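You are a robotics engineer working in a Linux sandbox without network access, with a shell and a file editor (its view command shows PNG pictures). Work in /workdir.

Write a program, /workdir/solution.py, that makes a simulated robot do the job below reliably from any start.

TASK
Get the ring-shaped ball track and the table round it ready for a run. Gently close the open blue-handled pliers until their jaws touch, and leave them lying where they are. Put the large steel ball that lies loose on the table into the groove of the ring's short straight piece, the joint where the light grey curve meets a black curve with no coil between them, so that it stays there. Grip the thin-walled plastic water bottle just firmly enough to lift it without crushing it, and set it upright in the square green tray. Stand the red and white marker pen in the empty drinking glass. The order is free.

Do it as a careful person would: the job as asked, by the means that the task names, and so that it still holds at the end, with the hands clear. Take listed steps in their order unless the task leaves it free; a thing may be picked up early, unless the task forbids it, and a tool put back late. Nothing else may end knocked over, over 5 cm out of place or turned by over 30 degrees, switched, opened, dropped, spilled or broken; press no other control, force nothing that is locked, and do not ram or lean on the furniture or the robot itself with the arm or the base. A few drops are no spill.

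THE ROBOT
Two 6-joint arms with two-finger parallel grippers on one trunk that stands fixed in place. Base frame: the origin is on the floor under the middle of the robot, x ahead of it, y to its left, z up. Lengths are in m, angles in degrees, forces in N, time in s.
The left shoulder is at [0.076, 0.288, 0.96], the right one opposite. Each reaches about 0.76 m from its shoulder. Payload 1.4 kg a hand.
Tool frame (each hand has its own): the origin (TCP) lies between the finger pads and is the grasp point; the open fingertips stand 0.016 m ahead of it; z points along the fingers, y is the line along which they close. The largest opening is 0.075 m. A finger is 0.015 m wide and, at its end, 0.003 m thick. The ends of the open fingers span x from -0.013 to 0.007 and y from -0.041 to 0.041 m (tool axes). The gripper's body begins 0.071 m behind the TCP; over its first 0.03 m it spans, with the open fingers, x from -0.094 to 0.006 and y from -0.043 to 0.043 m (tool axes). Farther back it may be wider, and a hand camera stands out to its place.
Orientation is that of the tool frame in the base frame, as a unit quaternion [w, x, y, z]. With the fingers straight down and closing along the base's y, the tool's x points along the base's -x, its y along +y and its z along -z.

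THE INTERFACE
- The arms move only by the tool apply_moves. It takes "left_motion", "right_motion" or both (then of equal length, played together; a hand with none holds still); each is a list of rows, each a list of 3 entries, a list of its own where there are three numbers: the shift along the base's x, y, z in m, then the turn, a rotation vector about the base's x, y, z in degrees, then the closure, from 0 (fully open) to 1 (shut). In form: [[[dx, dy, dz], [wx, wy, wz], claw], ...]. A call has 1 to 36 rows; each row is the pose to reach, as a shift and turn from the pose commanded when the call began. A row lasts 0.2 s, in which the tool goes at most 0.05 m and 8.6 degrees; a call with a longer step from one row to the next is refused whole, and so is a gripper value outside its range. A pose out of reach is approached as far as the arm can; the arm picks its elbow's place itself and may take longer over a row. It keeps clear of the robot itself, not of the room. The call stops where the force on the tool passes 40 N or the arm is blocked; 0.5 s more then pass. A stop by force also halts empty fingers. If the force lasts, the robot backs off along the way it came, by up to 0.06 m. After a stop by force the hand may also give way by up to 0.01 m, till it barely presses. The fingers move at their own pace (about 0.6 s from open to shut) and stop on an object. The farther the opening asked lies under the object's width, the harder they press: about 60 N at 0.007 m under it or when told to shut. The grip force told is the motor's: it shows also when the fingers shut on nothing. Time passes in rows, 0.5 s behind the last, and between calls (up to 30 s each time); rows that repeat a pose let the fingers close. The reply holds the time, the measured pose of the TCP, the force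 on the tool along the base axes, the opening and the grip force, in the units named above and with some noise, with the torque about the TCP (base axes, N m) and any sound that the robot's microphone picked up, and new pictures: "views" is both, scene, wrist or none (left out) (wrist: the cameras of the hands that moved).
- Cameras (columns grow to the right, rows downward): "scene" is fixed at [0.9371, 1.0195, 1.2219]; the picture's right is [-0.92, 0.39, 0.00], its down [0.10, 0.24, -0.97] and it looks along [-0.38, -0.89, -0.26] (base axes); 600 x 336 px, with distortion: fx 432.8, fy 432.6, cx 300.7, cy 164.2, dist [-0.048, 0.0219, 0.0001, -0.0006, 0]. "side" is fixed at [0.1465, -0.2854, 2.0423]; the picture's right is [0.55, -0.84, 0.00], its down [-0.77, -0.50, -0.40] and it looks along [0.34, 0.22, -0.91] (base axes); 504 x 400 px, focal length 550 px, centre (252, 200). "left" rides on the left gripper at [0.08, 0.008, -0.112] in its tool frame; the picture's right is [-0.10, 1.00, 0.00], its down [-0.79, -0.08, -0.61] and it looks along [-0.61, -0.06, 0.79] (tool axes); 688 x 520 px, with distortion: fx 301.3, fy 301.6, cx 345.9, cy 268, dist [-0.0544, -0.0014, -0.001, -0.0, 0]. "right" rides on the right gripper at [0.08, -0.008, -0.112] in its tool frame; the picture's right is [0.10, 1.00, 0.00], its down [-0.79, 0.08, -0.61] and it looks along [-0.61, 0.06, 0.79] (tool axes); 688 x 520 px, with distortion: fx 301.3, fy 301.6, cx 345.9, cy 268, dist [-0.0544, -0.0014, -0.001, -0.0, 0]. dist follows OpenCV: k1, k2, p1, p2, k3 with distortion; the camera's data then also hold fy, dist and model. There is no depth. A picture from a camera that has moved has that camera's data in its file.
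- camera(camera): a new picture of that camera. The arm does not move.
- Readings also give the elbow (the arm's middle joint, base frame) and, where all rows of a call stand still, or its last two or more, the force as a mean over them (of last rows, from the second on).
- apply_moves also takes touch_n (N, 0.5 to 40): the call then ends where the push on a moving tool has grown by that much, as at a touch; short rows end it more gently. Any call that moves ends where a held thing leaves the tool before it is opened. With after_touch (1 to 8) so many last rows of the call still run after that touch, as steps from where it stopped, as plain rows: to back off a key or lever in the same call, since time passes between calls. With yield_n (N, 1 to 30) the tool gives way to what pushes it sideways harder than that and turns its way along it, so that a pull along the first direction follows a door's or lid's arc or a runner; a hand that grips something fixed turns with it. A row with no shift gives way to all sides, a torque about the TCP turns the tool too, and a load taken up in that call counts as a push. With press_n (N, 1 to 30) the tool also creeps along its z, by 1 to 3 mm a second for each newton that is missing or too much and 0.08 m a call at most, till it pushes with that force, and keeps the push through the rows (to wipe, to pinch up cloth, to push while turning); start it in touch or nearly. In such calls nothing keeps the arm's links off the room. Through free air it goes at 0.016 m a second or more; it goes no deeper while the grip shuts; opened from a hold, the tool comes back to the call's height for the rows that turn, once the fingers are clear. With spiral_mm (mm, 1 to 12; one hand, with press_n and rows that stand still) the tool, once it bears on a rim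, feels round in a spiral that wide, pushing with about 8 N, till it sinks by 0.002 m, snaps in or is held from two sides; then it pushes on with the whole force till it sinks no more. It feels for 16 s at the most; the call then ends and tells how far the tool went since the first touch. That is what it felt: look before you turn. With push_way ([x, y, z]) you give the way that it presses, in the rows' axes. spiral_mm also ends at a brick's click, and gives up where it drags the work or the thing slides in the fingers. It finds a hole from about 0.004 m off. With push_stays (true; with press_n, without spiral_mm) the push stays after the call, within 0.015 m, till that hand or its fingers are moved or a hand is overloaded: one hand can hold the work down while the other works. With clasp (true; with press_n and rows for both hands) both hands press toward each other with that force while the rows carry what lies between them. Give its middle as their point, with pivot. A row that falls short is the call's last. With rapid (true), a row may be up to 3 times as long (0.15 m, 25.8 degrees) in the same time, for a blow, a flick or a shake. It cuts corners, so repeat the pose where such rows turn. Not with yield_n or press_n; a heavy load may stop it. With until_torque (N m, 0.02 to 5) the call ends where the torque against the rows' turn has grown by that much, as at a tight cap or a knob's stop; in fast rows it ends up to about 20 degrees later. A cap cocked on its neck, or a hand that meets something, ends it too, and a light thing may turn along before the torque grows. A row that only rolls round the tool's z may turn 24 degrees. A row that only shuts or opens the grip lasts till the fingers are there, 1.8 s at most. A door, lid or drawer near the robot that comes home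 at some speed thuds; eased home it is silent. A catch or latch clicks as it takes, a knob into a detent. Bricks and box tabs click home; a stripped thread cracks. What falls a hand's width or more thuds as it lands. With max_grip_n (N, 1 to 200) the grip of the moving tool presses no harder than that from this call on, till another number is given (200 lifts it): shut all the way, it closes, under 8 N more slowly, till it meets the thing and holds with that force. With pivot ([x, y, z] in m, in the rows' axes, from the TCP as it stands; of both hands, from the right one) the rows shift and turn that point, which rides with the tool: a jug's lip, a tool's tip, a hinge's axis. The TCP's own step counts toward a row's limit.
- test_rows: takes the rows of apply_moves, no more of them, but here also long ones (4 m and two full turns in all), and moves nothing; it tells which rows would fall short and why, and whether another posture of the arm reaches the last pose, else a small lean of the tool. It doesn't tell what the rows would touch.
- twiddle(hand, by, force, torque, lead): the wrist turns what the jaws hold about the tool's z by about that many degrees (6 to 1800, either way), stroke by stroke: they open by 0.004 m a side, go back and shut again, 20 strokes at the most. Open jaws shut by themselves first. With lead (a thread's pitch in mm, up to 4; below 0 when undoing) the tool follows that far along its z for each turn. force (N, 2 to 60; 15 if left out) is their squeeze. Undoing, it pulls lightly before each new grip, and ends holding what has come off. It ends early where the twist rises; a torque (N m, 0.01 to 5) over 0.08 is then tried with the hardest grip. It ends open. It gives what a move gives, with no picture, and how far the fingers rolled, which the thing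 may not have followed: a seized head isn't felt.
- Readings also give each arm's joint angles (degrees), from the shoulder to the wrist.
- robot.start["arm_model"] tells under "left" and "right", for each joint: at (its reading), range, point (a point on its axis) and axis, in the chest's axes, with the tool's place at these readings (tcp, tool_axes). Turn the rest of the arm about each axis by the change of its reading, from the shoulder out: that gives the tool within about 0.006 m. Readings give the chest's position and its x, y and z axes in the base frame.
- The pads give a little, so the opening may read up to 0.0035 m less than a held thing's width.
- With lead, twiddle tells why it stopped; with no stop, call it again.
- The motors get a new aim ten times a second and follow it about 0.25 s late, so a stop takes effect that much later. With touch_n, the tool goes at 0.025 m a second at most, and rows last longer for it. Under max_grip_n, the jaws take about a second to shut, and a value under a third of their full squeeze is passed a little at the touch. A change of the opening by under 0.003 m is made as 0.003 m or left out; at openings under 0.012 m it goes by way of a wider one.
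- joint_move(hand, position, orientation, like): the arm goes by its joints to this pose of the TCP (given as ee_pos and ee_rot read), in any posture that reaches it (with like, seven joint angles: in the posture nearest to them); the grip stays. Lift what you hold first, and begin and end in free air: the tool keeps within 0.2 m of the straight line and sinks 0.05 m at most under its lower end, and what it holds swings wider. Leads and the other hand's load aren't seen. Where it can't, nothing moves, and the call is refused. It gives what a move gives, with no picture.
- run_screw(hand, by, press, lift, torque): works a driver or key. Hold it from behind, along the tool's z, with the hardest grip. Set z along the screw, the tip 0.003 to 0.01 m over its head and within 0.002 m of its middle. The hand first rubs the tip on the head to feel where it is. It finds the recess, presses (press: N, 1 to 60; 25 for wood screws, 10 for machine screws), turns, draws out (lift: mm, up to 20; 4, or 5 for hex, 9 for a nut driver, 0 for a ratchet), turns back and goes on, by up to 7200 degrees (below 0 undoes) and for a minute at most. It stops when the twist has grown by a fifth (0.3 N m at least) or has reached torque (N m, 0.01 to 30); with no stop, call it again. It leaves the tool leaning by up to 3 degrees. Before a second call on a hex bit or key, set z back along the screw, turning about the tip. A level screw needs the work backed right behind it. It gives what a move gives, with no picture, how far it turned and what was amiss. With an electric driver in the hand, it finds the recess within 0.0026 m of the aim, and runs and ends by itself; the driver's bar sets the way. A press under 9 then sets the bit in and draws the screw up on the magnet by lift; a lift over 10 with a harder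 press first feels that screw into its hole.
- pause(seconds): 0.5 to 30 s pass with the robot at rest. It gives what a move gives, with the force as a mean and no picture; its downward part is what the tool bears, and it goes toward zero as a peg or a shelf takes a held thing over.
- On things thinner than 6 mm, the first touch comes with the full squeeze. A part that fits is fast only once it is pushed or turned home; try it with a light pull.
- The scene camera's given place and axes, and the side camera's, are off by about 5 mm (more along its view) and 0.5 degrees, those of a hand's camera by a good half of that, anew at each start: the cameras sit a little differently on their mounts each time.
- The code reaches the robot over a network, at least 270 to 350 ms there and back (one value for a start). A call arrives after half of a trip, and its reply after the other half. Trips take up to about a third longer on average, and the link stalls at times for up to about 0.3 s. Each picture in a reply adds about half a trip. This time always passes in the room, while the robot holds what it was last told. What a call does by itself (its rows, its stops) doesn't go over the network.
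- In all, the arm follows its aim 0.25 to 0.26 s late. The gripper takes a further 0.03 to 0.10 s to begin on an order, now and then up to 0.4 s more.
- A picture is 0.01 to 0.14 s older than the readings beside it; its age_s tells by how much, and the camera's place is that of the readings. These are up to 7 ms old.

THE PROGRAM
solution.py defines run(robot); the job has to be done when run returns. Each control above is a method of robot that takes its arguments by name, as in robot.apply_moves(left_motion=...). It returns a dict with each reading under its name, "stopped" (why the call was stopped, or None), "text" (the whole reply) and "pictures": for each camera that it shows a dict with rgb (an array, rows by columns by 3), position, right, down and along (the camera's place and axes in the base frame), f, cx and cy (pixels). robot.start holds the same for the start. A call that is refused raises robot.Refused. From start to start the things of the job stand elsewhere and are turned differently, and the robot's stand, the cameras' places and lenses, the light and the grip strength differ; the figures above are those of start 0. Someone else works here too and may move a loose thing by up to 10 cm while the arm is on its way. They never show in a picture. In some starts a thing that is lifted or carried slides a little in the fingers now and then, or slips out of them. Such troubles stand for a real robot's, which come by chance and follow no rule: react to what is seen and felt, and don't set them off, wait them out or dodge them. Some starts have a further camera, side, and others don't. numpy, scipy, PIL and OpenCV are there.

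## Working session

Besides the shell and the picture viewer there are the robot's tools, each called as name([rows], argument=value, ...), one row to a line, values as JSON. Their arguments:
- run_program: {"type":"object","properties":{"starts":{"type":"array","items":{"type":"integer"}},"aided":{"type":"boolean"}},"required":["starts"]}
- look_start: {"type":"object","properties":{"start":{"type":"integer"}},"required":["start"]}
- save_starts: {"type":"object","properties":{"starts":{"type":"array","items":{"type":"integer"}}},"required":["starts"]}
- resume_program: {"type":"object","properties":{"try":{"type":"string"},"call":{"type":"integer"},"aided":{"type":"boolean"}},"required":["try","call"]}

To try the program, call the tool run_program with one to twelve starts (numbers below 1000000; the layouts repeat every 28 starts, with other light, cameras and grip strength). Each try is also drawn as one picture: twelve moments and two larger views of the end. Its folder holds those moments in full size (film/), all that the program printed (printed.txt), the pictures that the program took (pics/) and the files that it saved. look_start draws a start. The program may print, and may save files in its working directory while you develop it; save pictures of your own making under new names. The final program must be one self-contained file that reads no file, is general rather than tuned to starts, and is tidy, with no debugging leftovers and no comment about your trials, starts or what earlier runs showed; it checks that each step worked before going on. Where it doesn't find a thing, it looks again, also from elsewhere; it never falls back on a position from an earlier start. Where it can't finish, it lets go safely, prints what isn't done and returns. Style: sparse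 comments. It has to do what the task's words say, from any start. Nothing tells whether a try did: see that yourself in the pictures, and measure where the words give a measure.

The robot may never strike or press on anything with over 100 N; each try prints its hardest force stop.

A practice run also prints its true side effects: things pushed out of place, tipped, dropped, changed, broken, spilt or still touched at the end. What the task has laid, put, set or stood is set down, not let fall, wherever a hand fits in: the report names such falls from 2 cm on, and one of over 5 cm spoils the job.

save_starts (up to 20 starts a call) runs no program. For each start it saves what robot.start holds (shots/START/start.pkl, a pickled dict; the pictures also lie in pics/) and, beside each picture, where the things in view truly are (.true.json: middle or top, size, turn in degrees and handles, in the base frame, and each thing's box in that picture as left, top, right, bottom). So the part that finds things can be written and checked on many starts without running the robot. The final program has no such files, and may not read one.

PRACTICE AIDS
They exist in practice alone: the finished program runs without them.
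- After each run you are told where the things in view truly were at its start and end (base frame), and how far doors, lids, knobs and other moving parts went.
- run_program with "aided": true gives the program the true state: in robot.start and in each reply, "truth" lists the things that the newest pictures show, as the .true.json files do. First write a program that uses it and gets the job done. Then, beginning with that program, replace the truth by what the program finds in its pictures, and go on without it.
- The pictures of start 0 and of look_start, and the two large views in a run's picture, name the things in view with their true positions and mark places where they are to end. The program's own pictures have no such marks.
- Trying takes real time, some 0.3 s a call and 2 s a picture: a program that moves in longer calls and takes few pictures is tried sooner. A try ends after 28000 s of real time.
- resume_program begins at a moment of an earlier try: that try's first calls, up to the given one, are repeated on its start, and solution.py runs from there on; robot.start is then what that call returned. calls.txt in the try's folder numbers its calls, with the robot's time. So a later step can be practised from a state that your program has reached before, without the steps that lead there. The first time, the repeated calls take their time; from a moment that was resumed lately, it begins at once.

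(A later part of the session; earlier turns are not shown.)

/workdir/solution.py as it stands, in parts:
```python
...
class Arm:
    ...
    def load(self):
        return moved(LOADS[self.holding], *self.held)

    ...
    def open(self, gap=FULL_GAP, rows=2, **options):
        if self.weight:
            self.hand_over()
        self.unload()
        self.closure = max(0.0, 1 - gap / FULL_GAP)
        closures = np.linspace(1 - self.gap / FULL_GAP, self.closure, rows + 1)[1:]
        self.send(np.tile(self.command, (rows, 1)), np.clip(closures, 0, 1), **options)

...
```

run_program(starts=[442876,571201,43682,814946,860111,666408,28905,551890,698163,309356,391398,526471], aided=false)

```text
start 442876: the program ran to its end; ended at 1005 s after 414 calls; force stops 0; side effects: none; picture: runs/032_start442876/film.png
truly, at the start (base frame, m): pliers handle middle [0.409, -0.009, 0.755], turned to 25.0 degrees (shut 0.0, open 30.0); large steel ball middle [0.569, 0.082, 0.759], turned 27.0 degrees; straight track groove top [0.655, 0.192, 0.791], turned -10.0 degrees; water bottle middle [0.74, -0.22, 0.856], turned -77.0 degrees; pin tray top [0.601, -0.163, 0.752], turned -135.0 degrees; marker pen middle [0.638, -0.028, 0.759], turned 108.0 degrees; rinsing glass middle [0.769, 0.03, 0.796], turned -38.0 degrees; pin tray middle [0.601, -0.163, 0.76], turned -135.0 degrees; long-nose pliers middle [0.446, 0.021, 0.755], turned -45.0 degrees; lid middle [0.74, -0.22, 0.96], turned -78.0 degrees; speckled track curve middle [0.554, 0.266, 0.787], turned -135.0 degrees
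truly, at the end (base frame, m): pliers handle middle [0.408, 0.002, 0.755], turned to -0.0 degrees (shut 0.0, open 30.0); large steel ball middle [0.656, 0.191, 0.809], turned 47.0 degrees; straight track groove top [0.655, 0.19, 0.791], turned -10.0 degrees; water bottle middle [0.597, -0.164, 0.858], turned -78.0 degrees; pin tray top [0.601, -0.163, 0.752], turned -135.0 degrees; marker pen middle [0.766, 0.024, 0.829], turned -14.0 degrees; rinsing glass middle [0.769, 0.03, 0.796], turned -38.0 degrees; coil lead middle [0.483, 0.424, 0.796]; taped coil middle [0.517, 0.4, 0.789], turned -98.0 degrees; sensor wire middle [0.581, 0.379, 0.792]; sensor wire middle [0.581, 0.366, 0.791]; speckled track curve middle [0.554, 0.266, 0.787], turned -135.0 degrees; lid middle [0.597, -0.164, 0.962], turned -78.0 degrees; sensor wire middle [0.46, 0.597, 0.754]; sensor wire middle [0.468, 0.597, 0.755]; coil lead middle [0.489, 0.61, 0.754]
truly, parts that move: pliers handle turns from 0 (shut) to 30 (open) degrees: 25 at the start, -0 to 25 on the way, -0 at the end; tare button slides from 0 (shut) to 2 (open) mm: -0 at the start, -0 to -0 on the way, -0 at the end; scale power button slides from 0 (shut) to 2 (open) mm: -0 at the start, -0 to -0 on the way, -0 at the end
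all done

start 571201: the program ran to its end; ended at 839 s after 337 calls; force stops 0; side effects: none; picture: runs/032_start571201/film.png
truly, at the start (base frame, m): pliers handle middle [0.374, -0.044, 0.755], turned to 25.0 degrees (shut 0.0, open 30.0); large steel ball middle [0.532, 0.081, 0.759], turned -119.0 degrees; straight track groove top [0.62, 0.156, 0.791], turned -10.0 degrees; water bottle middle [0.736, -0.228, 0.856], turned 33.0 degrees; pin tray top [0.566, -0.198, 0.752], turned -135.0 degrees; marker pen middle [0.463, -0.129, 0.759], turned 29.0 degrees; rinsing glass middle [0.643, -0.026, 0.796], turned -159.0 degrees; long-nose pliers middle [0.41, -0.014, 0.755], turned -45.0 degrees; speckled track curve middle [0.518, 0.231, 0.787], turned -135.0 degrees; steel ball middle [0.478, 0.341, 0.798], turned -135.0 degrees; coil lead middle [0.448, 0.388, 0.796]; taped coil middle [0.482, 0.365, 0.789], turned -98.0 degrees; pin tray middle [0.566, -0.198, 0.76], turned -135.0 degrees; sensor wire middle [0.545, 0.331, 0.791]; sensor wire middle [0.546, 0.344, 0.792]; straight track piece middle [0.619, 0.152, 0.781], turned -10.0 degrees
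truly, at the end (base frame, m): pliers handle middle [0.374, -0.032, 0.755], turned to -0.0 degrees (shut 0.0, open 30.0); large steel ball middle [0.622, 0.156, 0.809], turned -97.0 degrees; straight track groove top [0.619, 0.155, 0.791], turned -10.0 degrees; water bottle middle [0.565, -0.2, 0.858], turned 32.0 degrees; pin tray top [0.566, -0.198, 0.752], turned -135.0 degrees; marker pen middle [0.654, -0.029, 0.822], turned -4.0 degrees; rinsing glass middle [0.643, -0.026, 0.796], turned -159.0 degrees; coil lead middle [0.448, 0.388, 0.796]; steel ball middle [0.478, 0.341, 0.798], turned -135.0 degrees; taped coil middle [0.482, 0.365, 0.789], turned -98.0 degrees; lid middle [0.565, -0.2, 0.962], turned 32.0 degrees; sensor wire middle [0.546, 0.344, 0.792]; sensor wire middle [0.545, 0.331, 0.791]; sensor wire middle [0.425, 0.562, 0.754]; sensor wire middle [0.433, 0.562, 0.755]; speckled track curve middle [0.518, 0.231, 0.787], turned -135.0 degrees
truly, parts that move: pliers handle turns from 0 (shut) to 30 (open) degrees: 25 at the start, -0 to 25 on the way, -0 at the end; tare button slides from 0 (shut) to 2 (open) mm: -0 at the start, -0 to -0 on the way, -0 at the end; scale power button slides from 0 (shut) to 2 (open) mm: -0 at the start, -0 to -0 on the way, -0 at the end
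all done

start 43682: the program ran to its end; ended at 855 s after 348 calls; force stops 0; side effects: none; picture: runs/032_start43682/film.png
truly, at the start (base frame, m): pliers handle middle [0.339, -0.009, 0.755], turned to 25.0 degrees (shut 0.0, open 30.0); large steel ball middle [0.5, 0.095, 0.759], turned -144.0 degrees; straight track groove top [0.584, 0.192, 0.791], turned -10.0 degrees; water bottle middle [0.668, -0.209, 0.856], turned -46.0 degrees; pin tray top [0.53, -0.163, 0.752], turned -135.0 degrees; marker pen middle [0.474, 0.036, 0.759], turned -46.0 degrees; rinsing glass middle [0.598, 0.04, 0.796], turned -179.0 degrees; long-nose pliers middle [0.375, 0.021, 0.755], turned -45.0 degrees; speckled track curve middle [0.483, 0.266, 0.787], turned -135.0 degrees; pin tray middle [0.53, -0.163, 0.76], turned -135.0 degrees; steel ball middle [0.443, 0.376, 0.798], turned -135.0 degrees; coil lead middle [0.412, 0.424, 0.796]; taped coil middle [0.446, 0.4, 0.789], turned -98.0 degrees; lid middle [0.668, -0.209, 0.96], turned -46.0 degrees; straight track piece middle [0.583, 0.187, 0.781], turned -10.0 degrees; sensor wire middle [0.51, 0.366, 0.791]
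truly, at the end (base frame, m): pliers handle middle [0.338, 0.002, 0.755], turned to -0.0 degrees (shut 0.0, open 30.0); large steel ball middle [0.586, 0.191, 0.809], turned -18.0 degrees; straight track groove top [0.584, 0.19, 0.791], turned -10.0 degrees; water bottle middle [0.527, -0.168, 0.858], turned -46.0 degrees; pin tray top [0.53, -0.163, 0.752], turned -135.0 degrees; marker pen middle [0.619, 0.044, 0.828], turned -169.0 degrees; rinsing glass middle [0.598, 0.04, 0.796], turned -179.0 degrees; coil lead middle [0.412, 0.424, 0.796]; steel ball middle [0.443, 0.376, 0.798], turned -135.0 degrees; taped coil middle [0.446, 0.4, 0.789], turned -98.0 degrees; sensor wire middle [0.511, 0.379, 0.792]; lid middle [0.527, -0.168, 0.962], turned -46.0 degrees; speckled track curve middle [0.483, 0.266, 0.787], turned -135.0 degrees; sensor wire middle [0.39, 0.597, 0.754]; charcoal track curve middle [0.525, 0.519, 0.783], turned -135.0 degrees; sensor wire middle [0.398, 0.597, 0.755]
truly, parts that move: pliers handle turns from 0 (shut) to 30 (open) degrees: 25 at the start, -0 to 25 on the way, -0 at the end; tare button slides from 0 (shut) to 2 (open) mm: -0 at the start, -0 to -0 on the way, -0 at the end; scale power button slides from 0 (shut) to 2 (open) mm: -0 at the start, -0 to -0 on the way, -0 at the end
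all done

start 814946: the program ran to its end; ended at 877 s after 355 calls; force stops 0; side effects: none; picture: runs/032_start814946/film.png
truly, at the start (base frame, m): pliers handle middle [0.445, -0.044, 0.755], turned to 25.0 degrees (shut 0.0, open 30.0); large steel ball middle [0.597, 0.08, 0.759], turned 31.0 degrees; straight track groove top [0.69, 0.157, 0.791], turned -10.0 degrees; water bottle middle [0.752, -0.082, 0.856], turned 12.0 degrees; pin tray top [0.636, -0.198, 0.752], turned -135.0 degrees; marker pen middle [0.603, -0.047, 0.759], turned 132.0 degrees; rinsing glass middle [0.672, -0.008, 0.796], turned 27.0 degrees; coil lead middle [0.518, 0.388, 0.796]; steel ball middle [0.549, 0.341, 0.798], turned -135.0 degrees; taped coil middle [0.552, 0.365, 0.789], turned -98.0 degrees; long-nose pliers middle [0.481, -0.014, 0.755], turned -45.0 degrees; speckled track curve middle [0.589, 0.231, 0.787], turned -135.0 degrees; sensor wire middle [0.495, 0.562, 0.754]; sensor wire middle [0.504, 0.562, 0.755]
truly, at the end (base frame, m): pliers handle middle [0.446, -0.034, 0.755], turned to -0.0 degrees (shut 0.0, open 30.0); large steel ball middle [0.689, 0.153, 0.809], turned 50.0 degrees; straight track groove top [0.69, 0.152, 0.791], turned -10.0 degrees; water bottle middle [0.646, -0.195, 0.858], turned 9.0 degrees; pin tray top [0.642, -0.197, 0.752], turned -135.0 degrees; marker pen middle [0.691, -0.002, 0.826], turned 24.0 degrees; rinsing glass middle [0.672, -0.008, 0.796], turned 27.0 degrees; coil lead middle [0.518, 0.388, 0.796]; steel ball middle [0.549, 0.341, 0.798], turned -135.0 degrees; taped coil middle [0.552, 0.365, 0.789], turned -98.0 degrees; sensor wire middle [0.495, 0.562, 0.754]; sensor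 wire middle [0.504, 0.562, 0.755]; coil lead middle [0.513, 0.582, 0.752]; coil lead middle [0.524, 0.575, 0.754]; lid middle [0.646, -0.195, 0.962], turned 9.0 degrees; speckled track curve middle [0.589, 0.231, 0.787], turned -135.0 degrees
truly, parts that move: pliers handle turns from 0 (shut) to 30 (open) degrees: 25 at the start, -0 to 25 on the way, -0 at the end; tare button slides from 0 (shut) to 2 (open) mm: -0 at the start, -0 to -0 on the way, -0 at the end; scale power button slides from 0 (shut) to 2 (open) mm: -0 at the start, -0 to -0 on the way, -0 at the end
all done

start 860111: the program ran to its end; ended at 904 s after 375 calls; force stops 0; side effects: none; picture: runs/032_start860111/film.png
truly, at the start (base frame, m): pliers handle middle [0.374, 0.027, 0.755], turned to 25.0 degrees (shut 0.0, open 30.0); large steel ball middle [0.509, 0.127, 0.759], turned -46.0 degrees; straight track groove top [0.62, 0.227, 0.791], turned -10.0 degrees; water bottle middle [0.778, -0.124, 0.856], turned -119.0 degrees; pin tray top [0.566, -0.127, 0.752], turned -135.0 degrees; marker pen middle [0.491, -0.062, 0.759], turned -156.0 degrees; rinsing glass middle [0.713, 0.027, 0.796], turned -58.0 degrees; long-nose pliers middle [0.41, 0.057, 0.755], turned -45.0 degrees; speckled track curve middle [0.518, 0.301, 0.787], turned -135.0 degrees; pin tray middle [0.566, -0.127, 0.76], turned -135.0 degrees; steel ball middle [0.478, 0.411, 0.798], turned -135.0 degrees
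truly, at the end (base frame, m): pliers handle middle [0.374, 0.037, 0.755], turned to -0.0 degrees (shut 0.0, open 30.0); large steel ball middle [0.618, 0.228, 0.809], turned 76.0 degrees; straight track groove top [0.619, 0.226, 0.791], turned -9.0 degrees; water bottle middle [0.567, -0.128, 0.858], turned -114.0 degrees; pin tray top [0.566, -0.127, 0.752], turned -135.0 degrees; marker pen middle [0.72, 0.016, 0.823], turned -48.0 degrees; rinsing glass middle [0.713, 0.027, 0.796], turned -58.0 degrees; coil lead middle [0.448, 0.459, 0.796]; steel ball middle [0.478, 0.411, 0.798], turned -135.0 degrees; taped coil middle [0.482, 0.435, 0.789], turned -98.0 degrees; speckled track curve middle [0.518, 0.301, 0.787], turned -135.0 degrees; lid middle [0.567, -0.128, 0.962], turned -114.0 degrees; sensor wire middle [0.425, 0.632, 0.754]; sensor wire middle [0.433, 0.632, 0.755]; charcoal track curve middle [0.56, 0.554, 0.783], turned -135.0 degrees; coil lead middle [0.454, 0.645, 0.754]
truly, parts that move: pliers handle turns from 0 (shut) to 30 (open) degrees: 25 at the start, -0 to 25 on the way, -0 at the end; tare button slides from 0 (shut) to 2 (open) mm: -0 at the start, -0 to -0 on the way, -0 at the end; scale power button slides from 0 (shut) to 2 (open) mm: -0 at the start, -0 to -0 on the way, -0 at the end
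all done

start 666408: the program ran to its end; ended at 863 s after 353 calls; force stops 0; side effects: none; picture: runs/032_start666408/film.png
truly, at the start (base frame, m): pliers handle middle [0.374, 0.027, 0.755], turned to 25.0 degrees (shut 0.0, open 30.0); large steel ball middle [0.501, 0.125, 0.759], turned 57.0 degrees; straight track groove top [0.62, 0.227, 0.791], turned -10.0 degrees; water bottle middle [0.694, -0.019, 0.856], turned -94.0 degrees; pin tray top [0.566, -0.127, 0.752], turned -135.0 degrees; marker pen middle [0.425, -0.052, 0.759], turned -36.0 degrees; rinsing glass middle [0.582, 0.054, 0.796], turned -122.0 degrees; pin tray middle [0.566, -0.127, 0.76], turned -135.0 degrees; long-nose pliers middle [0.41, 0.057, 0.755], turned -45.0 degrees; speckled track curve middle [0.518, 0.301, 0.787], turned -135.0 degrees; lid middle [0.694, -0.019, 0.96], turned -94.0 degrees; steel ball middle [0.478, 0.411, 0.798], turned -135.0 degrees
truly, at the end (base frame, m): pliers handle middle [0.374, 0.038, 0.755], turned to -0.0 degrees (shut 0.0, open 30.0); large steel ball middle [0.62, 0.225, 0.809], turned -37.0 degrees; straight track groove top [0.619, 0.224, 0.791], turned -10.0 degrees; water bottle middle [0.566, -0.128, 0.858], turned -94.0 degrees; pin tray top [0.566, -0.127, 0.752], turned -135.0 degrees; marker pen middle [0.597, 0.07, 0.828], turned -127.0 degrees; rinsing glass middle [0.582, 0.054, 0.796], turned -122.0 degrees; coil lead middle [0.448, 0.459, 0.796]; steel ball middle [0.478, 0.411, 0.798], turned -135.0 degrees; taped coil middle [0.482, 0.435, 0.789], turned -98.0 degrees; sensor wire middle [0.545, 0.402, 0.791]; sensor wire middle [0.546, 0.414, 0.792]; speckled track curve middle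 [0.518, 0.301, 0.787], turned -135.0 degrees; lid middle [0.566, -0.128, 0.962], turned -94.0 degrees; sensor wire middle [0.425, 0.632, 0.754]; sensor wire middle [0.433, 0.632, 0.755]
truly, parts that move: pliers handle turns from 0 (shut) to 30 (open) degrees: 25 at the start, -0 to 25 on the way, -0 at the end; tare button slides from 0 (shut) to 2 (open) mm: -0 at the start, -0 to -0 on the way, -0 at the end; scale power button slides from 0 (shut) to 2 (open) mm: -0 at the start, -0 to -0 on the way, -0 at the end
all done

start 28905: the program ran to its end; ended at 898 s after 377 calls; force stops 0; side effects: none; picture: runs/032_start28905/film.png
truly, at the start (base frame, m): pliers handle middle [0.339, -0.009, 0.755], turned to 25.0 degrees (shut 0.0, open 30.0); large steel ball middle [0.494, 0.106, 0.759], turned -177.0 degrees; straight track groove top [0.584, 0.192, 0.791], turned -10.0 degrees; water bottle middle [0.718, -0.103, 0.856], turned 149.0 degrees; pin tray top [0.53, -0.163, 0.752], turned -135.0 degrees; marker pen middle [0.354, -0.076, 0.759], turned 131.0 degrees; rinsing glass middle [0.624, -0.049, 0.796], turned 128.0 degrees; long-nose pliers middle [0.375, 0.021, 0.755], turned -45.0 degrees; pin tray middle [0.53, -0.163, 0.76], turned -135.0 degrees; speckled track curve middle [0.483, 0.266, 0.787], turned -135.0 degrees; steel ball middle [0.443, 0.376, 0.798], turned -135.0 degrees; coil lead middle [0.412, 0.424, 0.796]; taped coil middle [0.446, 0.4, 0.789], turned -98.0 degrees; straight track piece middle [0.583, 0.187, 0.781], turned -10.0 degrees; lid middle [0.718, -0.103, 0.96], turned 148.0 degrees; sensor wire middle [0.51, 0.366, 0.791]
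truly, at the end (base frame, m): pliers handle middle [0.339, 0.004, 0.755], turned to -0.0 degrees (shut 0.0, open 30.0); large steel ball middle [0.582, 0.189, 0.809], turned -61.0 degrees; straight track groove top [0.584, 0.187, 0.791], turned -9.0 degrees; water bottle middle [0.531, -0.166, 0.858], turned 144.0 degrees; pin tray top [0.53, -0.163, 0.752], turned -135.0 degrees; marker pen middle [0.645, -0.053, 0.828], turned 157.0 degrees; rinsing glass middle [0.624, -0.049, 0.796], turned 128.0 degrees; coil lead middle [0.412, 0.424, 0.796]; steel ball middle [0.443, 0.376, 0.798], turned -135.0 degrees; taped coil middle [0.446, 0.4, 0.789], turned -98.0 degrees; sensor wire middle [0.511, 0.379, 0.792]; sensor wire middle [0.51, 0.366, 0.791]; lid middle [0.531, -0.166, 0.962], turned 144.0 degrees; speckled track curve middle [0.483, 0.266, 0.787], turned -135.0 degrees; sensor wire middle [0.39, 0.597, 0.754]; charcoal track curve middle [0.525, 0.519, 0.783], turned -135.0 degrees
truly, parts that move: pliers handle turns from 0 (shut) to 30 (open) degrees: 25 at the start, -0 to 25 on the way, -0 at the end; tare button slides from 0 (shut) to 2 (open) mm: -0 at the start, -0 to -0 on the way, -0 at the end; scale power button slides from 0 (shut) to 2 (open) mm: -0 at the start, -0 to -0 on the way, -0 at the end
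all done

start 551890: the program ran to its end; ended at 864 s after 354 calls; force stops 0; side effects: none; picture: runs/032_start551890/film.png
truly, at the start (base frame, m): pliers handle middle [0.339, -0.009, 0.755], turned to 25.0 degrees (shut 0.0, open 30.0); large steel ball middle [0.522, 0.103, 0.759], turned 132.0 degrees; straight track groove top [0.584, 0.192, 0.791], turned -10.0 degrees; water bottle middle [0.631, -0.1, 0.856], turned 176.0 degrees; pin tray top [0.53, -0.163, 0.752], turned -135.0 degrees; marker pen middle [0.494, -0.079, 0.759], turned -145.0 degrees; rinsing glass middle [0.59, 0.024, 0.796], turned -58.0 degrees; long-nose pliers middle [0.375, 0.021, 0.755], turned -45.0 degrees; speckled track curve middle [0.483, 0.266, 0.787], turned -135.0 degrees; lid middle [0.631, -0.1, 0.96], turned 176.0 degrees; pin tray middle [0.53, -0.163, 0.76], turned -135.0 degrees; steel ball middle [0.443, 0.376, 0.798], turned -135.0 degrees; coil lead middle [0.412, 0.424, 0.796]; taped coil middle [0.446, 0.4, 0.789], turned -98.0 degrees; straight track piece middle [0.583, 0.187, 0.781], turned -10.0 degrees; sensor wire middle [0.51, 0.366, 0.791]
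truly, at the end (base frame, m): pliers handle middle [0.339, 0.003, 0.755], turned to -0.0 degrees (shut 0.0, open 30.0); large steel ball middle [0.584, 0.193, 0.809], turned 156.0 degrees; straight track groove top [0.584, 0.192, 0.791], turned -10.0 degrees; water bottle middle [0.526, -0.164, 0.858], turned 176.0 degrees; pin tray top [0.53, -0.163, 0.752], turned -135.0 degrees; marker pen middle [0.589, 0.025, 0.829], turned -32.0 degrees; rinsing glass middle [0.59, 0.024, 0.796], turned -58.0 degrees; coil lead middle [0.412, 0.424, 0.796]; steel ball middle [0.443, 0.376, 0.798], turned -135.0 degrees; taped coil middle [0.446, 0.4, 0.789], turned -98.0 degrees; sensor wire middle [0.511, 0.379, 0.792]; sensor wire middle [0.51, 0.366, 0.791]; lid middle [0.526, -0.164, 0.962], turned 176.0 degrees; speckled track curve middle [0.483, 0.266, 0.787], turned -135.0 degrees; sensor wire middle [0.39, 0.597, 0.754]; charcoal track curve middle [0.525, 0.519, 0.783], turned -135.0 degrees
truly, parts that move: pliers handle turns from 0 (shut) to 30 (open) degrees: 25 at the start, -0 to 25 on the way, -0 at the end; tare button slides from 0 (shut) to 2 (open) mm: -0 at the start, -0 to -0 on the way, -0 at the end; scale power button slides from 0 (shut) to 2 (open) mm: -0 at the start, -0 to -0 on the way, -0 at the end
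all done

start 698163: the program ran to its end; ended at 1168 s after 476 calls; force stops 0; side effects: none; picture: runs/032_start698163/film.png
truly, at the start (base frame, m): pliers handle middle [0.409, -0.009, 0.755], turned to 25.0 degrees (shut 0.0, open 30.0); large steel ball middle [0.555, 0.078, 0.759], turned 83.0 degrees; straight track groove top [0.655, 0.192, 0.791], turned -10.0 degrees; water bottle middle [0.766, -0.149, 0.856], turned 95.0 degrees; pin tray top [0.601, -0.163, 0.752], turned -135.0 degrees; marker pen middle [0.506, -0.107, 0.759], turned 44.0 degrees; rinsing glass middle [0.769, 0.001, 0.796], turned 33.0 degrees; pin tray middle [0.601, -0.163, 0.76], turned -135.0 degrees; long-nose pliers middle [0.446, 0.021, 0.755], turned -45.0 degrees; lid middle [0.766, -0.149, 0.96], turned 95.0 degrees; speckled track curve middle [0.554, 0.266, 0.787], turned -135.0 degrees; steel ball middle [0.514, 0.376, 0.798], turned -135.0 degrees
truly, at the end (base frame, m): pliers handle middle [0.409, 0.004, 0.755], turned to -0.0 degrees (shut 0.0, open 30.0); large steel ball middle [0.653, 0.191, 0.809], turned 104.0 degrees; straight track groove top [0.655, 0.189, 0.791], turned -10.0 degrees; water bottle middle [0.601, -0.161, 0.858], turned 94.0 degrees; pin tray top [0.601, -0.163, 0.752], turned -135.0 degrees; marker pen middle [0.748, 0.004, 0.827], turned 158.0 degrees; rinsing glass middle [0.769, 0.001, 0.796], turned 33.0 degrees; coil lead middle [0.483, 0.424, 0.796]; steel ball middle [0.514, 0.376, 0.798], turned -135.0 degrees; taped coil middle [0.517, 0.4, 0.789], turned -98.0 degrees; sensor wire middle [0.581, 0.379, 0.792]; sensor wire middle [0.581, 0.366, 0.791]; sensor wire middle [0.46, 0.597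, 0.754]; speckled track curve middle [0.554, 0.266, 0.787], turned -135.0 degrees; lid middle [0.601, -0.161, 0.962], turned 94.0 degrees; sensor wire middle [0.468, 0.597, 0.755]
truly, parts that move: pliers handle turns from 0 (shut) to 30 (open) degrees: 25 at the start, -0 to 25 on the way, -0 at the end; tare button slides from 0 (shut) to 2 (open) mm: -0 at the start, -0 to -0 on the way, -0 at the end; scale power button slides from 0 (shut) to 2 (open) mm: -0 at the start, -0 to -0 on the way, -0 at the end
stand the pen in the glass: the fingers missed the pen
all done

start 309356: the program ran to its end; ended at 886 s after 356 calls; force stops 0; side effects: none; picture: runs/032_start309356/film.png
truly, at the start (base frame, m): pliers handle middle [0.445, -0.044, 0.755], turned to 25.0 degrees (shut 0.0, open 30.0); large steel ball middle [0.627, 0.062, 0.759], turned 177.0 degrees; straight track groove top [0.69, 0.156, 0.791], turned -10.0 degrees; water bottle middle [0.742, -0.103, 0.856], turned 26.0 degrees; pin tray top [0.636, -0.198, 0.752], turned -135.0 degrees; marker pen middle [0.499, -0.145, 0.759], turned 137.0 degrees; rinsing glass middle [0.706, 0.021, 0.796], turned 36.0 degrees; coil lead middle [0.519, 0.388, 0.796]; steel ball middle [0.549, 0.341, 0.798], turned -135.0 degrees; taped coil middle [0.552, 0.365, 0.789], turned -98.0 degrees; long-nose pliers middle [0.481, -0.014, 0.755], turned -45.0 degrees; speckled track curve middle [0.589, 0.231, 0.787], turned -135.0 degrees; sensor wire middle [0.616, 0.331, 0.791]; sensor wire middle [0.617, 0.344, 0.792]; sensor wire middle [0.496, 0.562, 0.754]; sensor wire middle [0.504, 0.562, 0.755]
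truly, at the end (base frame, m): pliers handle middle [0.447, -0.033, 0.755], turned to 0.0 degrees (shut 0.0, open 30.0); large steel ball middle [0.69, 0.156, 0.809], turned -162.0 degrees; straight track groove top [0.69, 0.154, 0.791], turned -10.0 degrees; water bottle middle [0.635, -0.197, 0.858], turned 31.0 degrees; pin tray top [0.636, -0.198, 0.752], turned -135.0 degrees; marker pen middle [0.708, 0.02, 0.829], turned 33.0 degrees; rinsing glass middle [0.706, 0.021, 0.796], turned 36.0 degrees; steel ball middle [0.549, 0.341, 0.798], turned -135.0 degrees; taped coil middle [0.552, 0.365, 0.789], turned -98.0 degrees; sensor wire middle [0.496, 0.562, 0.754]; sensor wire middle [0.504, 0.562, 0.755]; lid middle [0.635, -0.197, 0.962], turned 31.0 degrees; sensor wire middle [0.617, 0.344, 0.792]; sensor wire middle [0.616, 0.331, 0.791]; coil lead middle [0.513, 0.582, 0.752]; coil lead middle [0.524, 0.575, 0.754]
truly, parts that move: pliers handle turns from 0 (shut) to 30 (open) degrees: 25 at the start, -0 to 25 on the way, 0 at the end; tare button slides from 0 (shut) to 2 (open) mm: -0 at the start, -0 to -0 on the way, -0 at the end; scale power button slides from 0 (shut) to 2 (open) mm: -0 at the start, -0 to -0 on the way, -0 at the end
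all done

start 391398: the program ran to its end; ended at 1039 s after 413 calls; force stops 0; side effects: none; picture: runs/032_start391398/film.png
truly, at the start (base frame, m): pliers handle middle [0.374, 0.027, 0.755], turned to 25.0 degrees (shut 0.0, open 30.0); large steel ball middle [0.544, 0.146, 0.759], turned 48.0 degrees; straight track groove top [0.62, 0.227, 0.791], turned -10.0 degrees; water bottle middle [0.735, -0.141, 0.856], turned 161.0 degrees; pin tray top [0.566, -0.127, 0.752], turned -135.0 degrees; marker pen middle [0.47, -0.065, 0.759], turned -165.0 degrees; rinsing glass middle [0.719, 0.05, 0.796], turned 127.0 degrees; pin tray middle [0.566, -0.127, 0.76], turned -135.0 degrees; long-nose pliers middle [0.41, 0.057, 0.755], turned -45.0 degrees; speckled track curve middle [0.518, 0.301, 0.787], turned -135.0 degrees; lid middle [0.735, -0.141, 0.96], turned 161.0 degrees; steel ball middle [0.478, 0.411, 0.798], turned -135.0 degrees; coil lead middle [0.448, 0.459, 0.796]; taped coil middle [0.482, 0.435, 0.789], turned -98.0 degrees; sensor wire middle [0.545, 0.402, 0.791]; straight track piece middle [0.619, 0.223, 0.781], turned -10.0 degrees
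truly, at the end (base frame, m): pliers handle middle [0.374, 0.039, 0.755], turned to -0.0 degrees (shut 0.0, open 30.0); large steel ball middle [0.619, 0.227, 0.809], turned 57.0 degrees; straight track groove top [0.619, 0.226, 0.791], turned -10.0 degrees; water bottle middle [0.565, -0.131, 0.858], turned 160.0 degrees; pin tray top [0.566, -0.127, 0.752], turned -135.0 degrees; marker pen middle [0.708, 0.055, 0.821], turned 155.0 degrees; rinsing glass middle [0.719, 0.05, 0.796], turned 127.0 degrees; coil lead middle [0.448, 0.459, 0.796]; steel ball middle [0.478, 0.411, 0.798], turned -135.0 degrees; taped coil middle [0.482, 0.435, 0.789], turned -98.0 degrees; sensor wire middle [0.545, 0.402, 0.791]; sensor wire middle [0.546, 0.414, 0.792]; speckled track curve middle [0.518, 0.301, 0.787], turned -135.0 degrees; lid middle [0.565, -0.131, 0.962], turned 160.0 degrees; sensor wire middle [0.425, 0.632, 0.754]; sensor wire middle [0.433, 0.632, 0.755]
truly, parts that move: pliers handle turns from 0 (shut) to 30 (open) degrees: 25 at the start, -0 to 25 on the way, -0 at the end; tare button slides from 0 (shut) to 2 (open) mm: -0 at the start, -0 to -0 on the way, -0 at the end; scale power button slides from 0 (shut) to 2 (open) mm: -0 at the start, -0 to -0 on the way, -0 at the end
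set the bottle in the tray: the bottle slipped out
all done

start 526471: the program ran to its end; ended at 896 s after 368 calls; force stops 0; side effects: none; picture: runs/032_start526471/film.png
truly, at the start (base frame, m): pliers handle middle [0.374, 0.027, 0.755], turned to 25.0 degrees (shut 0.0, open 30.0); large steel ball middle [0.506, 0.136, 0.759], turned -124.0 degrees; straight track groove top [0.62, 0.227, 0.791], turned -10.0 degrees; water bottle middle [0.723, -0.129, 0.856], turned 16.0 degrees; pin tray top [0.566, -0.127, 0.752], turned -135.0 degrees; marker pen middle [0.524, -0.029, 0.759], turned 30.0 degrees; rinsing glass middle [0.595, 0.082, 0.796], turned 150.0 degrees; pin tray middle [0.566, -0.127, 0.76], turned -135.0 degrees; long-nose pliers middle [0.41, 0.057, 0.755], turned -45.0 degrees; lid middle [0.723, -0.129, 0.96], turned 16.0 degrees; speckled track curve middle [0.518, 0.301, 0.787], turned -135.0 degrees; steel ball middle [0.478, 0.411, 0.798], turned -135.0 degrees
truly, at the end (base frame, m): pliers handle middle [0.374, 0.038, 0.755], turned to -0.0 degrees (shut 0.0, open 30.0); large steel ball middle [0.617, 0.226, 0.809], turned 124.0 degrees; straight track groove top [0.619, 0.224, 0.791], turned -9.0 degrees; water bottle middle [0.567, -0.13, 0.858], turned 16.0 degrees; pin tray top [0.566, -0.127, 0.752], turned -135.0 degrees; marker pen middle [0.607, 0.081, 0.822], turned 173.0 degrees; rinsing glass middle [0.595, 0.082, 0.796], turned 150.0 degrees; coil lead middle [0.448, 0.459, 0.796]; steel ball middle [0.478, 0.411, 0.798], turned -135.0 degrees; taped coil middle [0.482, 0.435, 0.789], turned -98.0 degrees; sensor wire middle [0.545, 0.402, 0.791]; sensor wire middle [0.546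, 0.414, 0.792]; speckled track curve middle [0.518, 0.301, 0.787], turned -135.0 degrees; lid middle [0.567, -0.13, 0.962], turned 16.0 degrees; sensor wire middle [0.425, 0.632, 0.754]; sensor wire middle [0.433, 0.632, 0.755]
truly, parts that move: pliers handle turns from 0 (shut) to 30 (open) degrees: 25 at the start, -0 to 25 on the way, -0 at the end; tare button slides from 0 (shut) to 2 (open) mm: -0 at the start, -0 to -0 on the way, -0 at the end; scale power button slides from 0 (shut) to 2 (open) mm: -0 at the start, -0 to -0 on the way, -0 at the end
all done
```

```bash
cd /workdir && cp solution.py keep/solution_032.py && rm -rf keep/src_032 && cp -r src keep/src_032; ls runs/032_start391398 runs/032_start391398/film; python3 - <<'E'
import json,glob
seen=set()
for f in glob.glob('shots/*/pics/*.true.json'):
    for t in json.load(open(f)):
        k=(t['name'],tuple(t.get('size',[])))
        if k not in seen and ('ball' in t['name'] or 'track' in t['name']):
            seen.add(k); print(t)
E
```

```text
runs/032_start391398:
calls.txt
film
film.png
pics
printed.txt
solution.py

runs/032_start391398/film:
00_0s.png
01_36s.png
02_72s.png
03_108s.png
04_166s.png
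05_235s.png
06_332s.png
07_466s.png
08_650s.png
09_762s.png
10_892s.png
11_1039s.png
Traceback (most recent call last):
  File "<stdin>", line 5, in <module>
TypeError: string indices must be integers, not 'str'
```

View /workdir/runs/032_start391398/film.png

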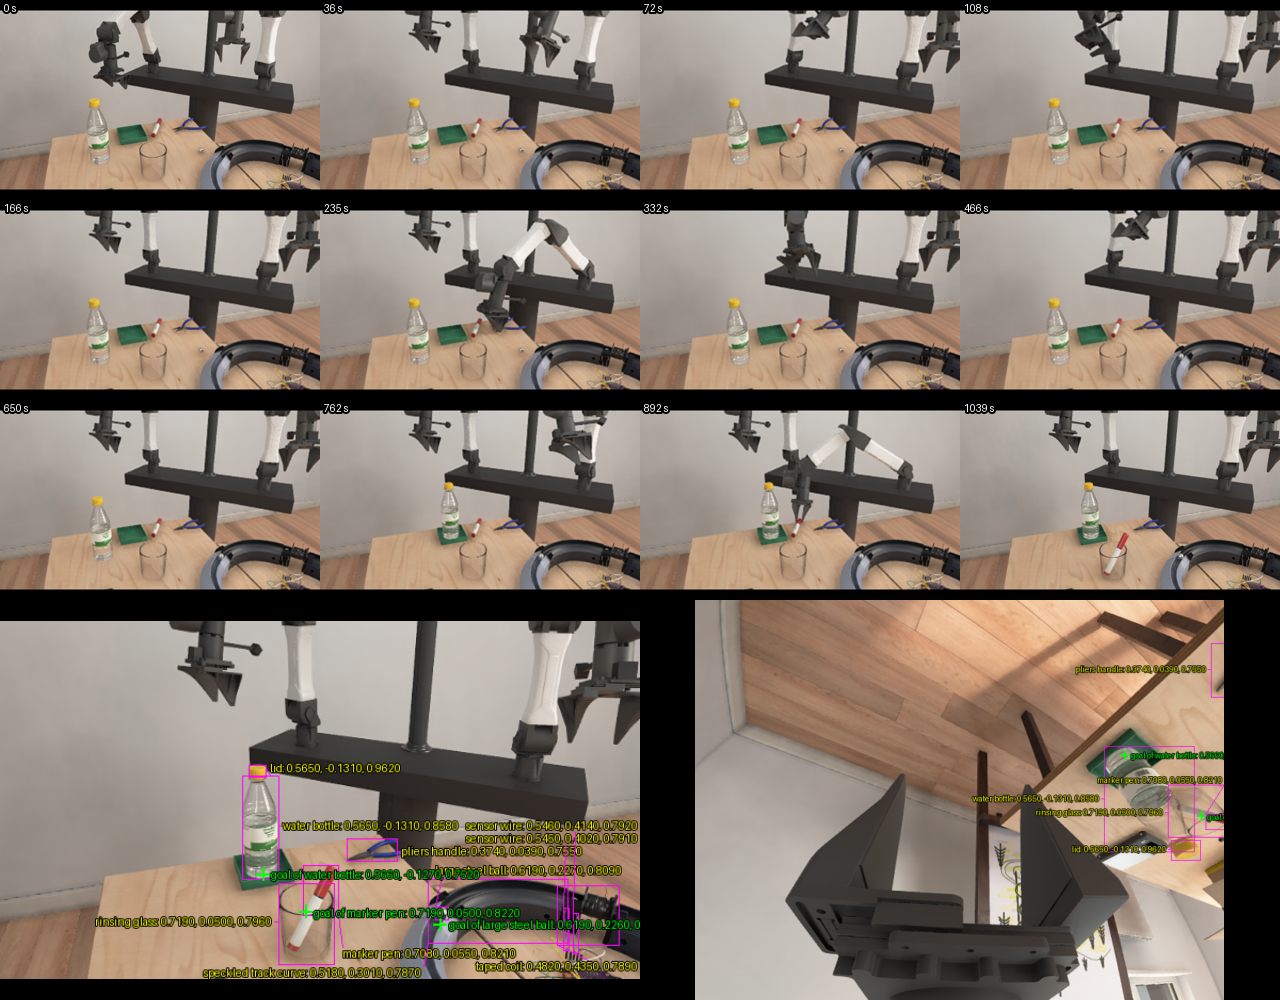

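```bash
cd /workdir && cat dev/z6.py dev/z5.py; echo ------; cat dev/y6.py; echo -----; cat dev/rec.py; echo ----; cat dev/calls.py; ls dev; cat runs/031_start2800/printed.txt
```

```text
for k in list(STEPS):
    if 'ball' not in k: del STEPS[k]
MOST_TRIES=2
def _rel(job):
    T={t['name']:t for t in job.reading.get('truth') or []}
    if 'large steel ball' not in T or 'straight track groove' not in T: return None
    b,g=T['large steel ball'],T['straight track groove']; c=T.get('speckled track curve',{}).get('centre',[0,0])
    return 'ball',np.round((np.array(b['centre'])-g['top'])@turn(2,g['yaw'])*1e3).astype(int).tolist(),'g',g['top'][:2],g['yaw'],'c',c[:2]
_push=Arm.push
def push(s,f):
    if f==TOUCH: p,r=s.pose(); print('  tilt',round(np.degrees(np.arccos(-r[2,2]))),'gap',s.gap,*(_rel(s.job) or []))
    p0=s.pose()[0]; h=_push(s,f); print('  push',f,round((h-p0[2])*1e3,1),np.round((s.pose()[0]-p0)[:2]*1e3,1),*(_rel(s.job) or [])); return h
Arm.push=push
_search=search
def search(patterns,views,centre,reach,step,*a,**k):
    t=_search(patterns,views,centre,reach,step,*a,**k)
    if step==.0005: print('  mouth',round(t.score,2),np.round((t.at-centre)[:2]*1e3,1))
    return t
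WATCHDOG=600
def restore2(b,run,k):
    job=Job(b); L=pickle.load(open(f'/workdir/runs/{run}/log.pkl','rb')); V=[]
    for d in L[:k]:
        A=d['args']
        for c,P in d['pictures'].items():
            if d['tag']=='view': P=dict(P); P['rgb']=cv2.imdecode(P['rgb'],1)[...,::-1]; V.append(View(c,P,d))
        if d['call']=='joint_move': job.arms[A['hand']].command=from_reading(A['hand'],A['like'])
        for h,a in job.arms.items():
            if h+'_motion' in A:
                s,w,a.closure=A[h+'_motion'][-1]; p,r=forward(h,a.command); a.command=inverse(h,p+s,rotmat(np.radians(w))@r)
                if d.get('stopped'): a.command=from_reading(h,d[h+'_joint angles'])
    C=Calibration.__new__(Calibration); C.errors,C.table,P=pickle.load(open(f'/workdir/runs/{run}/cal.pkl','rb')); C.views=V[-14:]
    for v,(a,r) in zip(C.views,P): v.at,v.axes,v.errors=a,r,C.errors[v.hand]
    job.calibration=C
    for h,a in job.arms.items(): a.errors=C.errors[h]
    R=pickle.load(open(f'/workdir/runs/{run}/notes.pkl','rb'))['rounds']
    job.things={n:Thing(**t) for n,t in [r for r in R if r[0]<=k][-1][1].items()}
    for a in job.arms.values(): a.park()
    return job
def tru(job,name): return [(t.get('centre',t.get('top')),t.get('yaw')) for t in job.reading['truth'] if t['name']==name]
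def show(f,arm,p): job=arm.job; print(f,np.round(job.reading['left_wrist_force']),np.round((arm.pose()[0]-p)*1e3,1),arm.gap,tru(job,'large steel ball'),tru(job,'straight track groove'))
def run(robot):
    import traceback
    b=Rec(robot)
    try:
        job=restore2(b,*CASE); b.tag='press'
        try: press_ball(job)
        finally: go_back(job)
        b.tag='round'; job.look_round(); print({k:round(t.score,2) for k,t in job.things.items()})
    except Exception: traceback.print_exc()
    finally: b.save(); print([(k,d['stopped'][:70]) for k,d in enumerate(b.log) if d.get('stopped')])
------
WATCHDOG=4200
_main=run
def run(robot):
    import traceback
    b=Rec(robot); notes=[]; pr=print
    def note(*a): notes.append((len(b.log),' '.join(map(str,a))))
    globals()['print']=lambda *a:(note(*a),pr(len(b.log),*a))
    def wrap(o,name,after):
        f=getattr(o,name)
        def g(s,*a,**k):
            b.tag={'calibrate':'view','look_round':'round'}[name]; f(s,*a,**k); after(s)
        setattr(o,name,g)
    def cal(job):
        C=job.calibration; note('support',round(C.support),'table',round(C.table,4),[np.round(C.errors[h][:6],1).tolist() for h in HANDS])
        pickle.dump((C.errors,C.table,[(v.at,v.axes) for v in C.views]),open('cal.pkl','wb'))
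    rounds=[]
    def rnd(job):
        note('round',{k[:8]:round(float(t.score),2) for k,t in job.things.items()},'open',job.things.get('pliers',Thing(0)).opening)
        rounds.append((len(b.log),{k:dict(vars(t),at=t.at.copy()) for k,t in job.things.items()}))
    wrap(Job,'calibrate',cal); wrap(Job,'look_round',rnd)
    for step,(done,do) in list(STEPS.items()):
        def g(job,do=do):
            b.tag=do.__name__; note('>',b.tag); do(job)
        STEPS[step]=(done,g)
    for name in ('bottle_slid','pen_slid','tray_in_place','turn_pen','fetch_bottle'):
        def g(*a,f=globals()[name],name=name):
            out=f(*a)
            if bool(out)!=(name=='tray_in_place'): print('  ',name,out)
            return out
        globals()[name]=g
    fa=Job.find_again
    def g(s,name,w): fa(s,name,w); print('   found again',name)
    Job.find_again=g
    db=Job.doubt
    def g3(s,name): out=db(s,name); print('   doubt',name,out); return out
    Job.doubt=g3
    lk=Arm.look; poses=[]
    def g2(s,*a,**k):
        v=lk(s,*a,**k)
        if s.job.calibration: poses.append((len(b.log)-1,v.at,v.axes,v.errors,getattr(v,'support',-1),v.in_front))
        return v
    Arm.look=g2
    fc=find_close
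    def g4(name,view,old):
        new=fc(name,view,old)
        note('   close',name,*((round(new.score,2),np.round((new.at-old.at)[:2]*1e3,1),round(new.yaw-old.yaw,1)) if new else ('none',))); return new
    globals()['find_close']=g4
    try: _main(b)
    except BaseException: traceback.print_exc()
    finally:
        pr('stops',[(k,d['stopped'].split(': ')[1][4:16]) for k,d in enumerate(b.log) if d.get('stopped')])
        b.save(); pickle.dump(dict(notes=notes,rounds=rounds,poses=poses),open('notes.pkl','wb')); pr('t',b.last.get('time'))
-----

import pickle
class Rec:
    def __init__(s,robot):
        s.r=robot; s.Refused=robot.Refused; s.start=robot.start; s.log=[]; s.tag='start'; s.last=robot.start; s.keep('start',{},robot.start)
    def keep(s,name,args,rep):
        if 'left_ee_pos' in rep: s.last=rep
        d={k:v for k,v in s.last.items() if k.startswith(('left_','right_'))}
        d.update({k:v for k,v in rep.items() if k!='pictures'})
        d['pictures']={c:{k:(v if k!='rgb' else cv2.imencode('.png',v[...,::-1])[1]) for k,v in P.items()} for c,P in (rep.get('pictures') or {}).items() if c in HANDS}
        d['tag']=s.tag; d['call']=name; d['args']=args; s.log.append(d); return rep
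    def __getattr__(s,name):
        return lambda **k: s.keep(name,k,getattr(s.r,name)(**k))
    def save(s): pickle.dump(s.log,open('log.pkl','wb'))
----
exec(open('/workdir/dev/lib.py').read())
L=pickle.load(open(f'/workdir/runs/{sys.argv[1]}/log.pkl','rb'))
a,b=int(sys.argv[2]),int(sys.argv[3]); h=None; names=sys.argv[4:]
for k,d in enumerate(L):
    A=d['args']; h=next((x for x in HANDS if x+'_motion' in A),A.get('hand',A.get('camera',h)))
    if not a<=k<b or h is None or d['call']=='pause': continue
    rows=A.get(h+'_motion',[]); tr=[t for t in d.get('truth',[]) if any(t['name'].startswith(n) for n in names)]
    print(k,d['call'][:5],h[0],'t%.0f'%d.get('time',0),len(rows) or '',np.round(np.array(rows[-1][0])*1e3,1) if rows else '','p',np.round(np.array(d[h+'_ee_pos'])*1e3,1),'g%.1f/%.0f'%(d[h+'_finger_gap']*1e3,d[h+'_grip_force']),'F',np.round(d[h+'_wrist_force']).astype(int),d.get('stopped') or '',[(t.get('centre',t.get('top')),t.get('now',t.get('tilt',t.get('yaw')))) for t in tr] or '', 'SOUND' if 'heard' in d.get('text','') or 'sound' in d.get('text','') else '')
005_start0.cal
005_start0.cal2
005_start0.gt
005_start0.things
005_start1.cal
005_start1.cal2
005_start1.gt
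005_start1.things
006_start0.cal2
006_start0.free
006_start0.things
008_start11.cal2
008_start11.free
008_start11.things
008_start16.cal2
008_start16.free
008_start16.things
008_start17.cal2
008_start17.free
008_start17.things
008_start18.cal2
008_start18.free
008_start18.things
008_start2.cal2
008_start2.free
008_start2.things
008_start21.cal2
008_start21.free
008_start21.things
008_start3.cal2
008_start3.free
008_start5.cal2
008_start5.free
008_start5.things
008_start6.cal2
008_start6.free
008_start6.things
008_start7.cal2
008_start7.free
008_start7.things
009_start3.free
011_start1.cal2
011_start1.things
012.loc
build.sh
calls.py
core0.py
ed.py
gauge.py
guard.py
k0.py
kinfit.py
leads.py
lib.py
lib0.py
mock.py
mock0.py
mont.py
notes.py
rec.py
restore.py
sfm.py
summ.py
t_block.py
t_block2.py
t_cal.py
t_close.py
t_conf.py
t_elbow.py
t_free.py
t_len.py
t_lid.py
t_model.py
t_moved.py
t_obj.py
t_pen.py
t_place.py
t_place2.py
t_ring.py
t_ring2.py
t_seat.py
t_see.py
t_survey.py
t_tip.py
t_tray.py
t_turn.py
truth.py
x1.py
x2.py
x3.py
x4.py
x5.py
x6.py
x7.py
y1.py
y2.py
y3.py
y4.py
y5.py
y6.py
z1.py
z2.py
z3.py
z4.py
z5.py
z6.py
148   mouth 0.79 [ 1.  -0.5]
152   tilt 22 gap 0.011 ball [1, 1, 18] g [0.655, 0.192] -10.0 c [0.554, 0.266]
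155   push 5 -7.6 [-9.1  0.9] ball [0, 0, 17] g [0.661, 0.191] -9.0 c [0.553, 0.266]
158   push 24 -11.4 [-2.1  2.7] ball [0, 1, 17] g [0.663, 0.193] -9.0 c [0.55, 0.266]
190 all done
stops []
t 476.4
```

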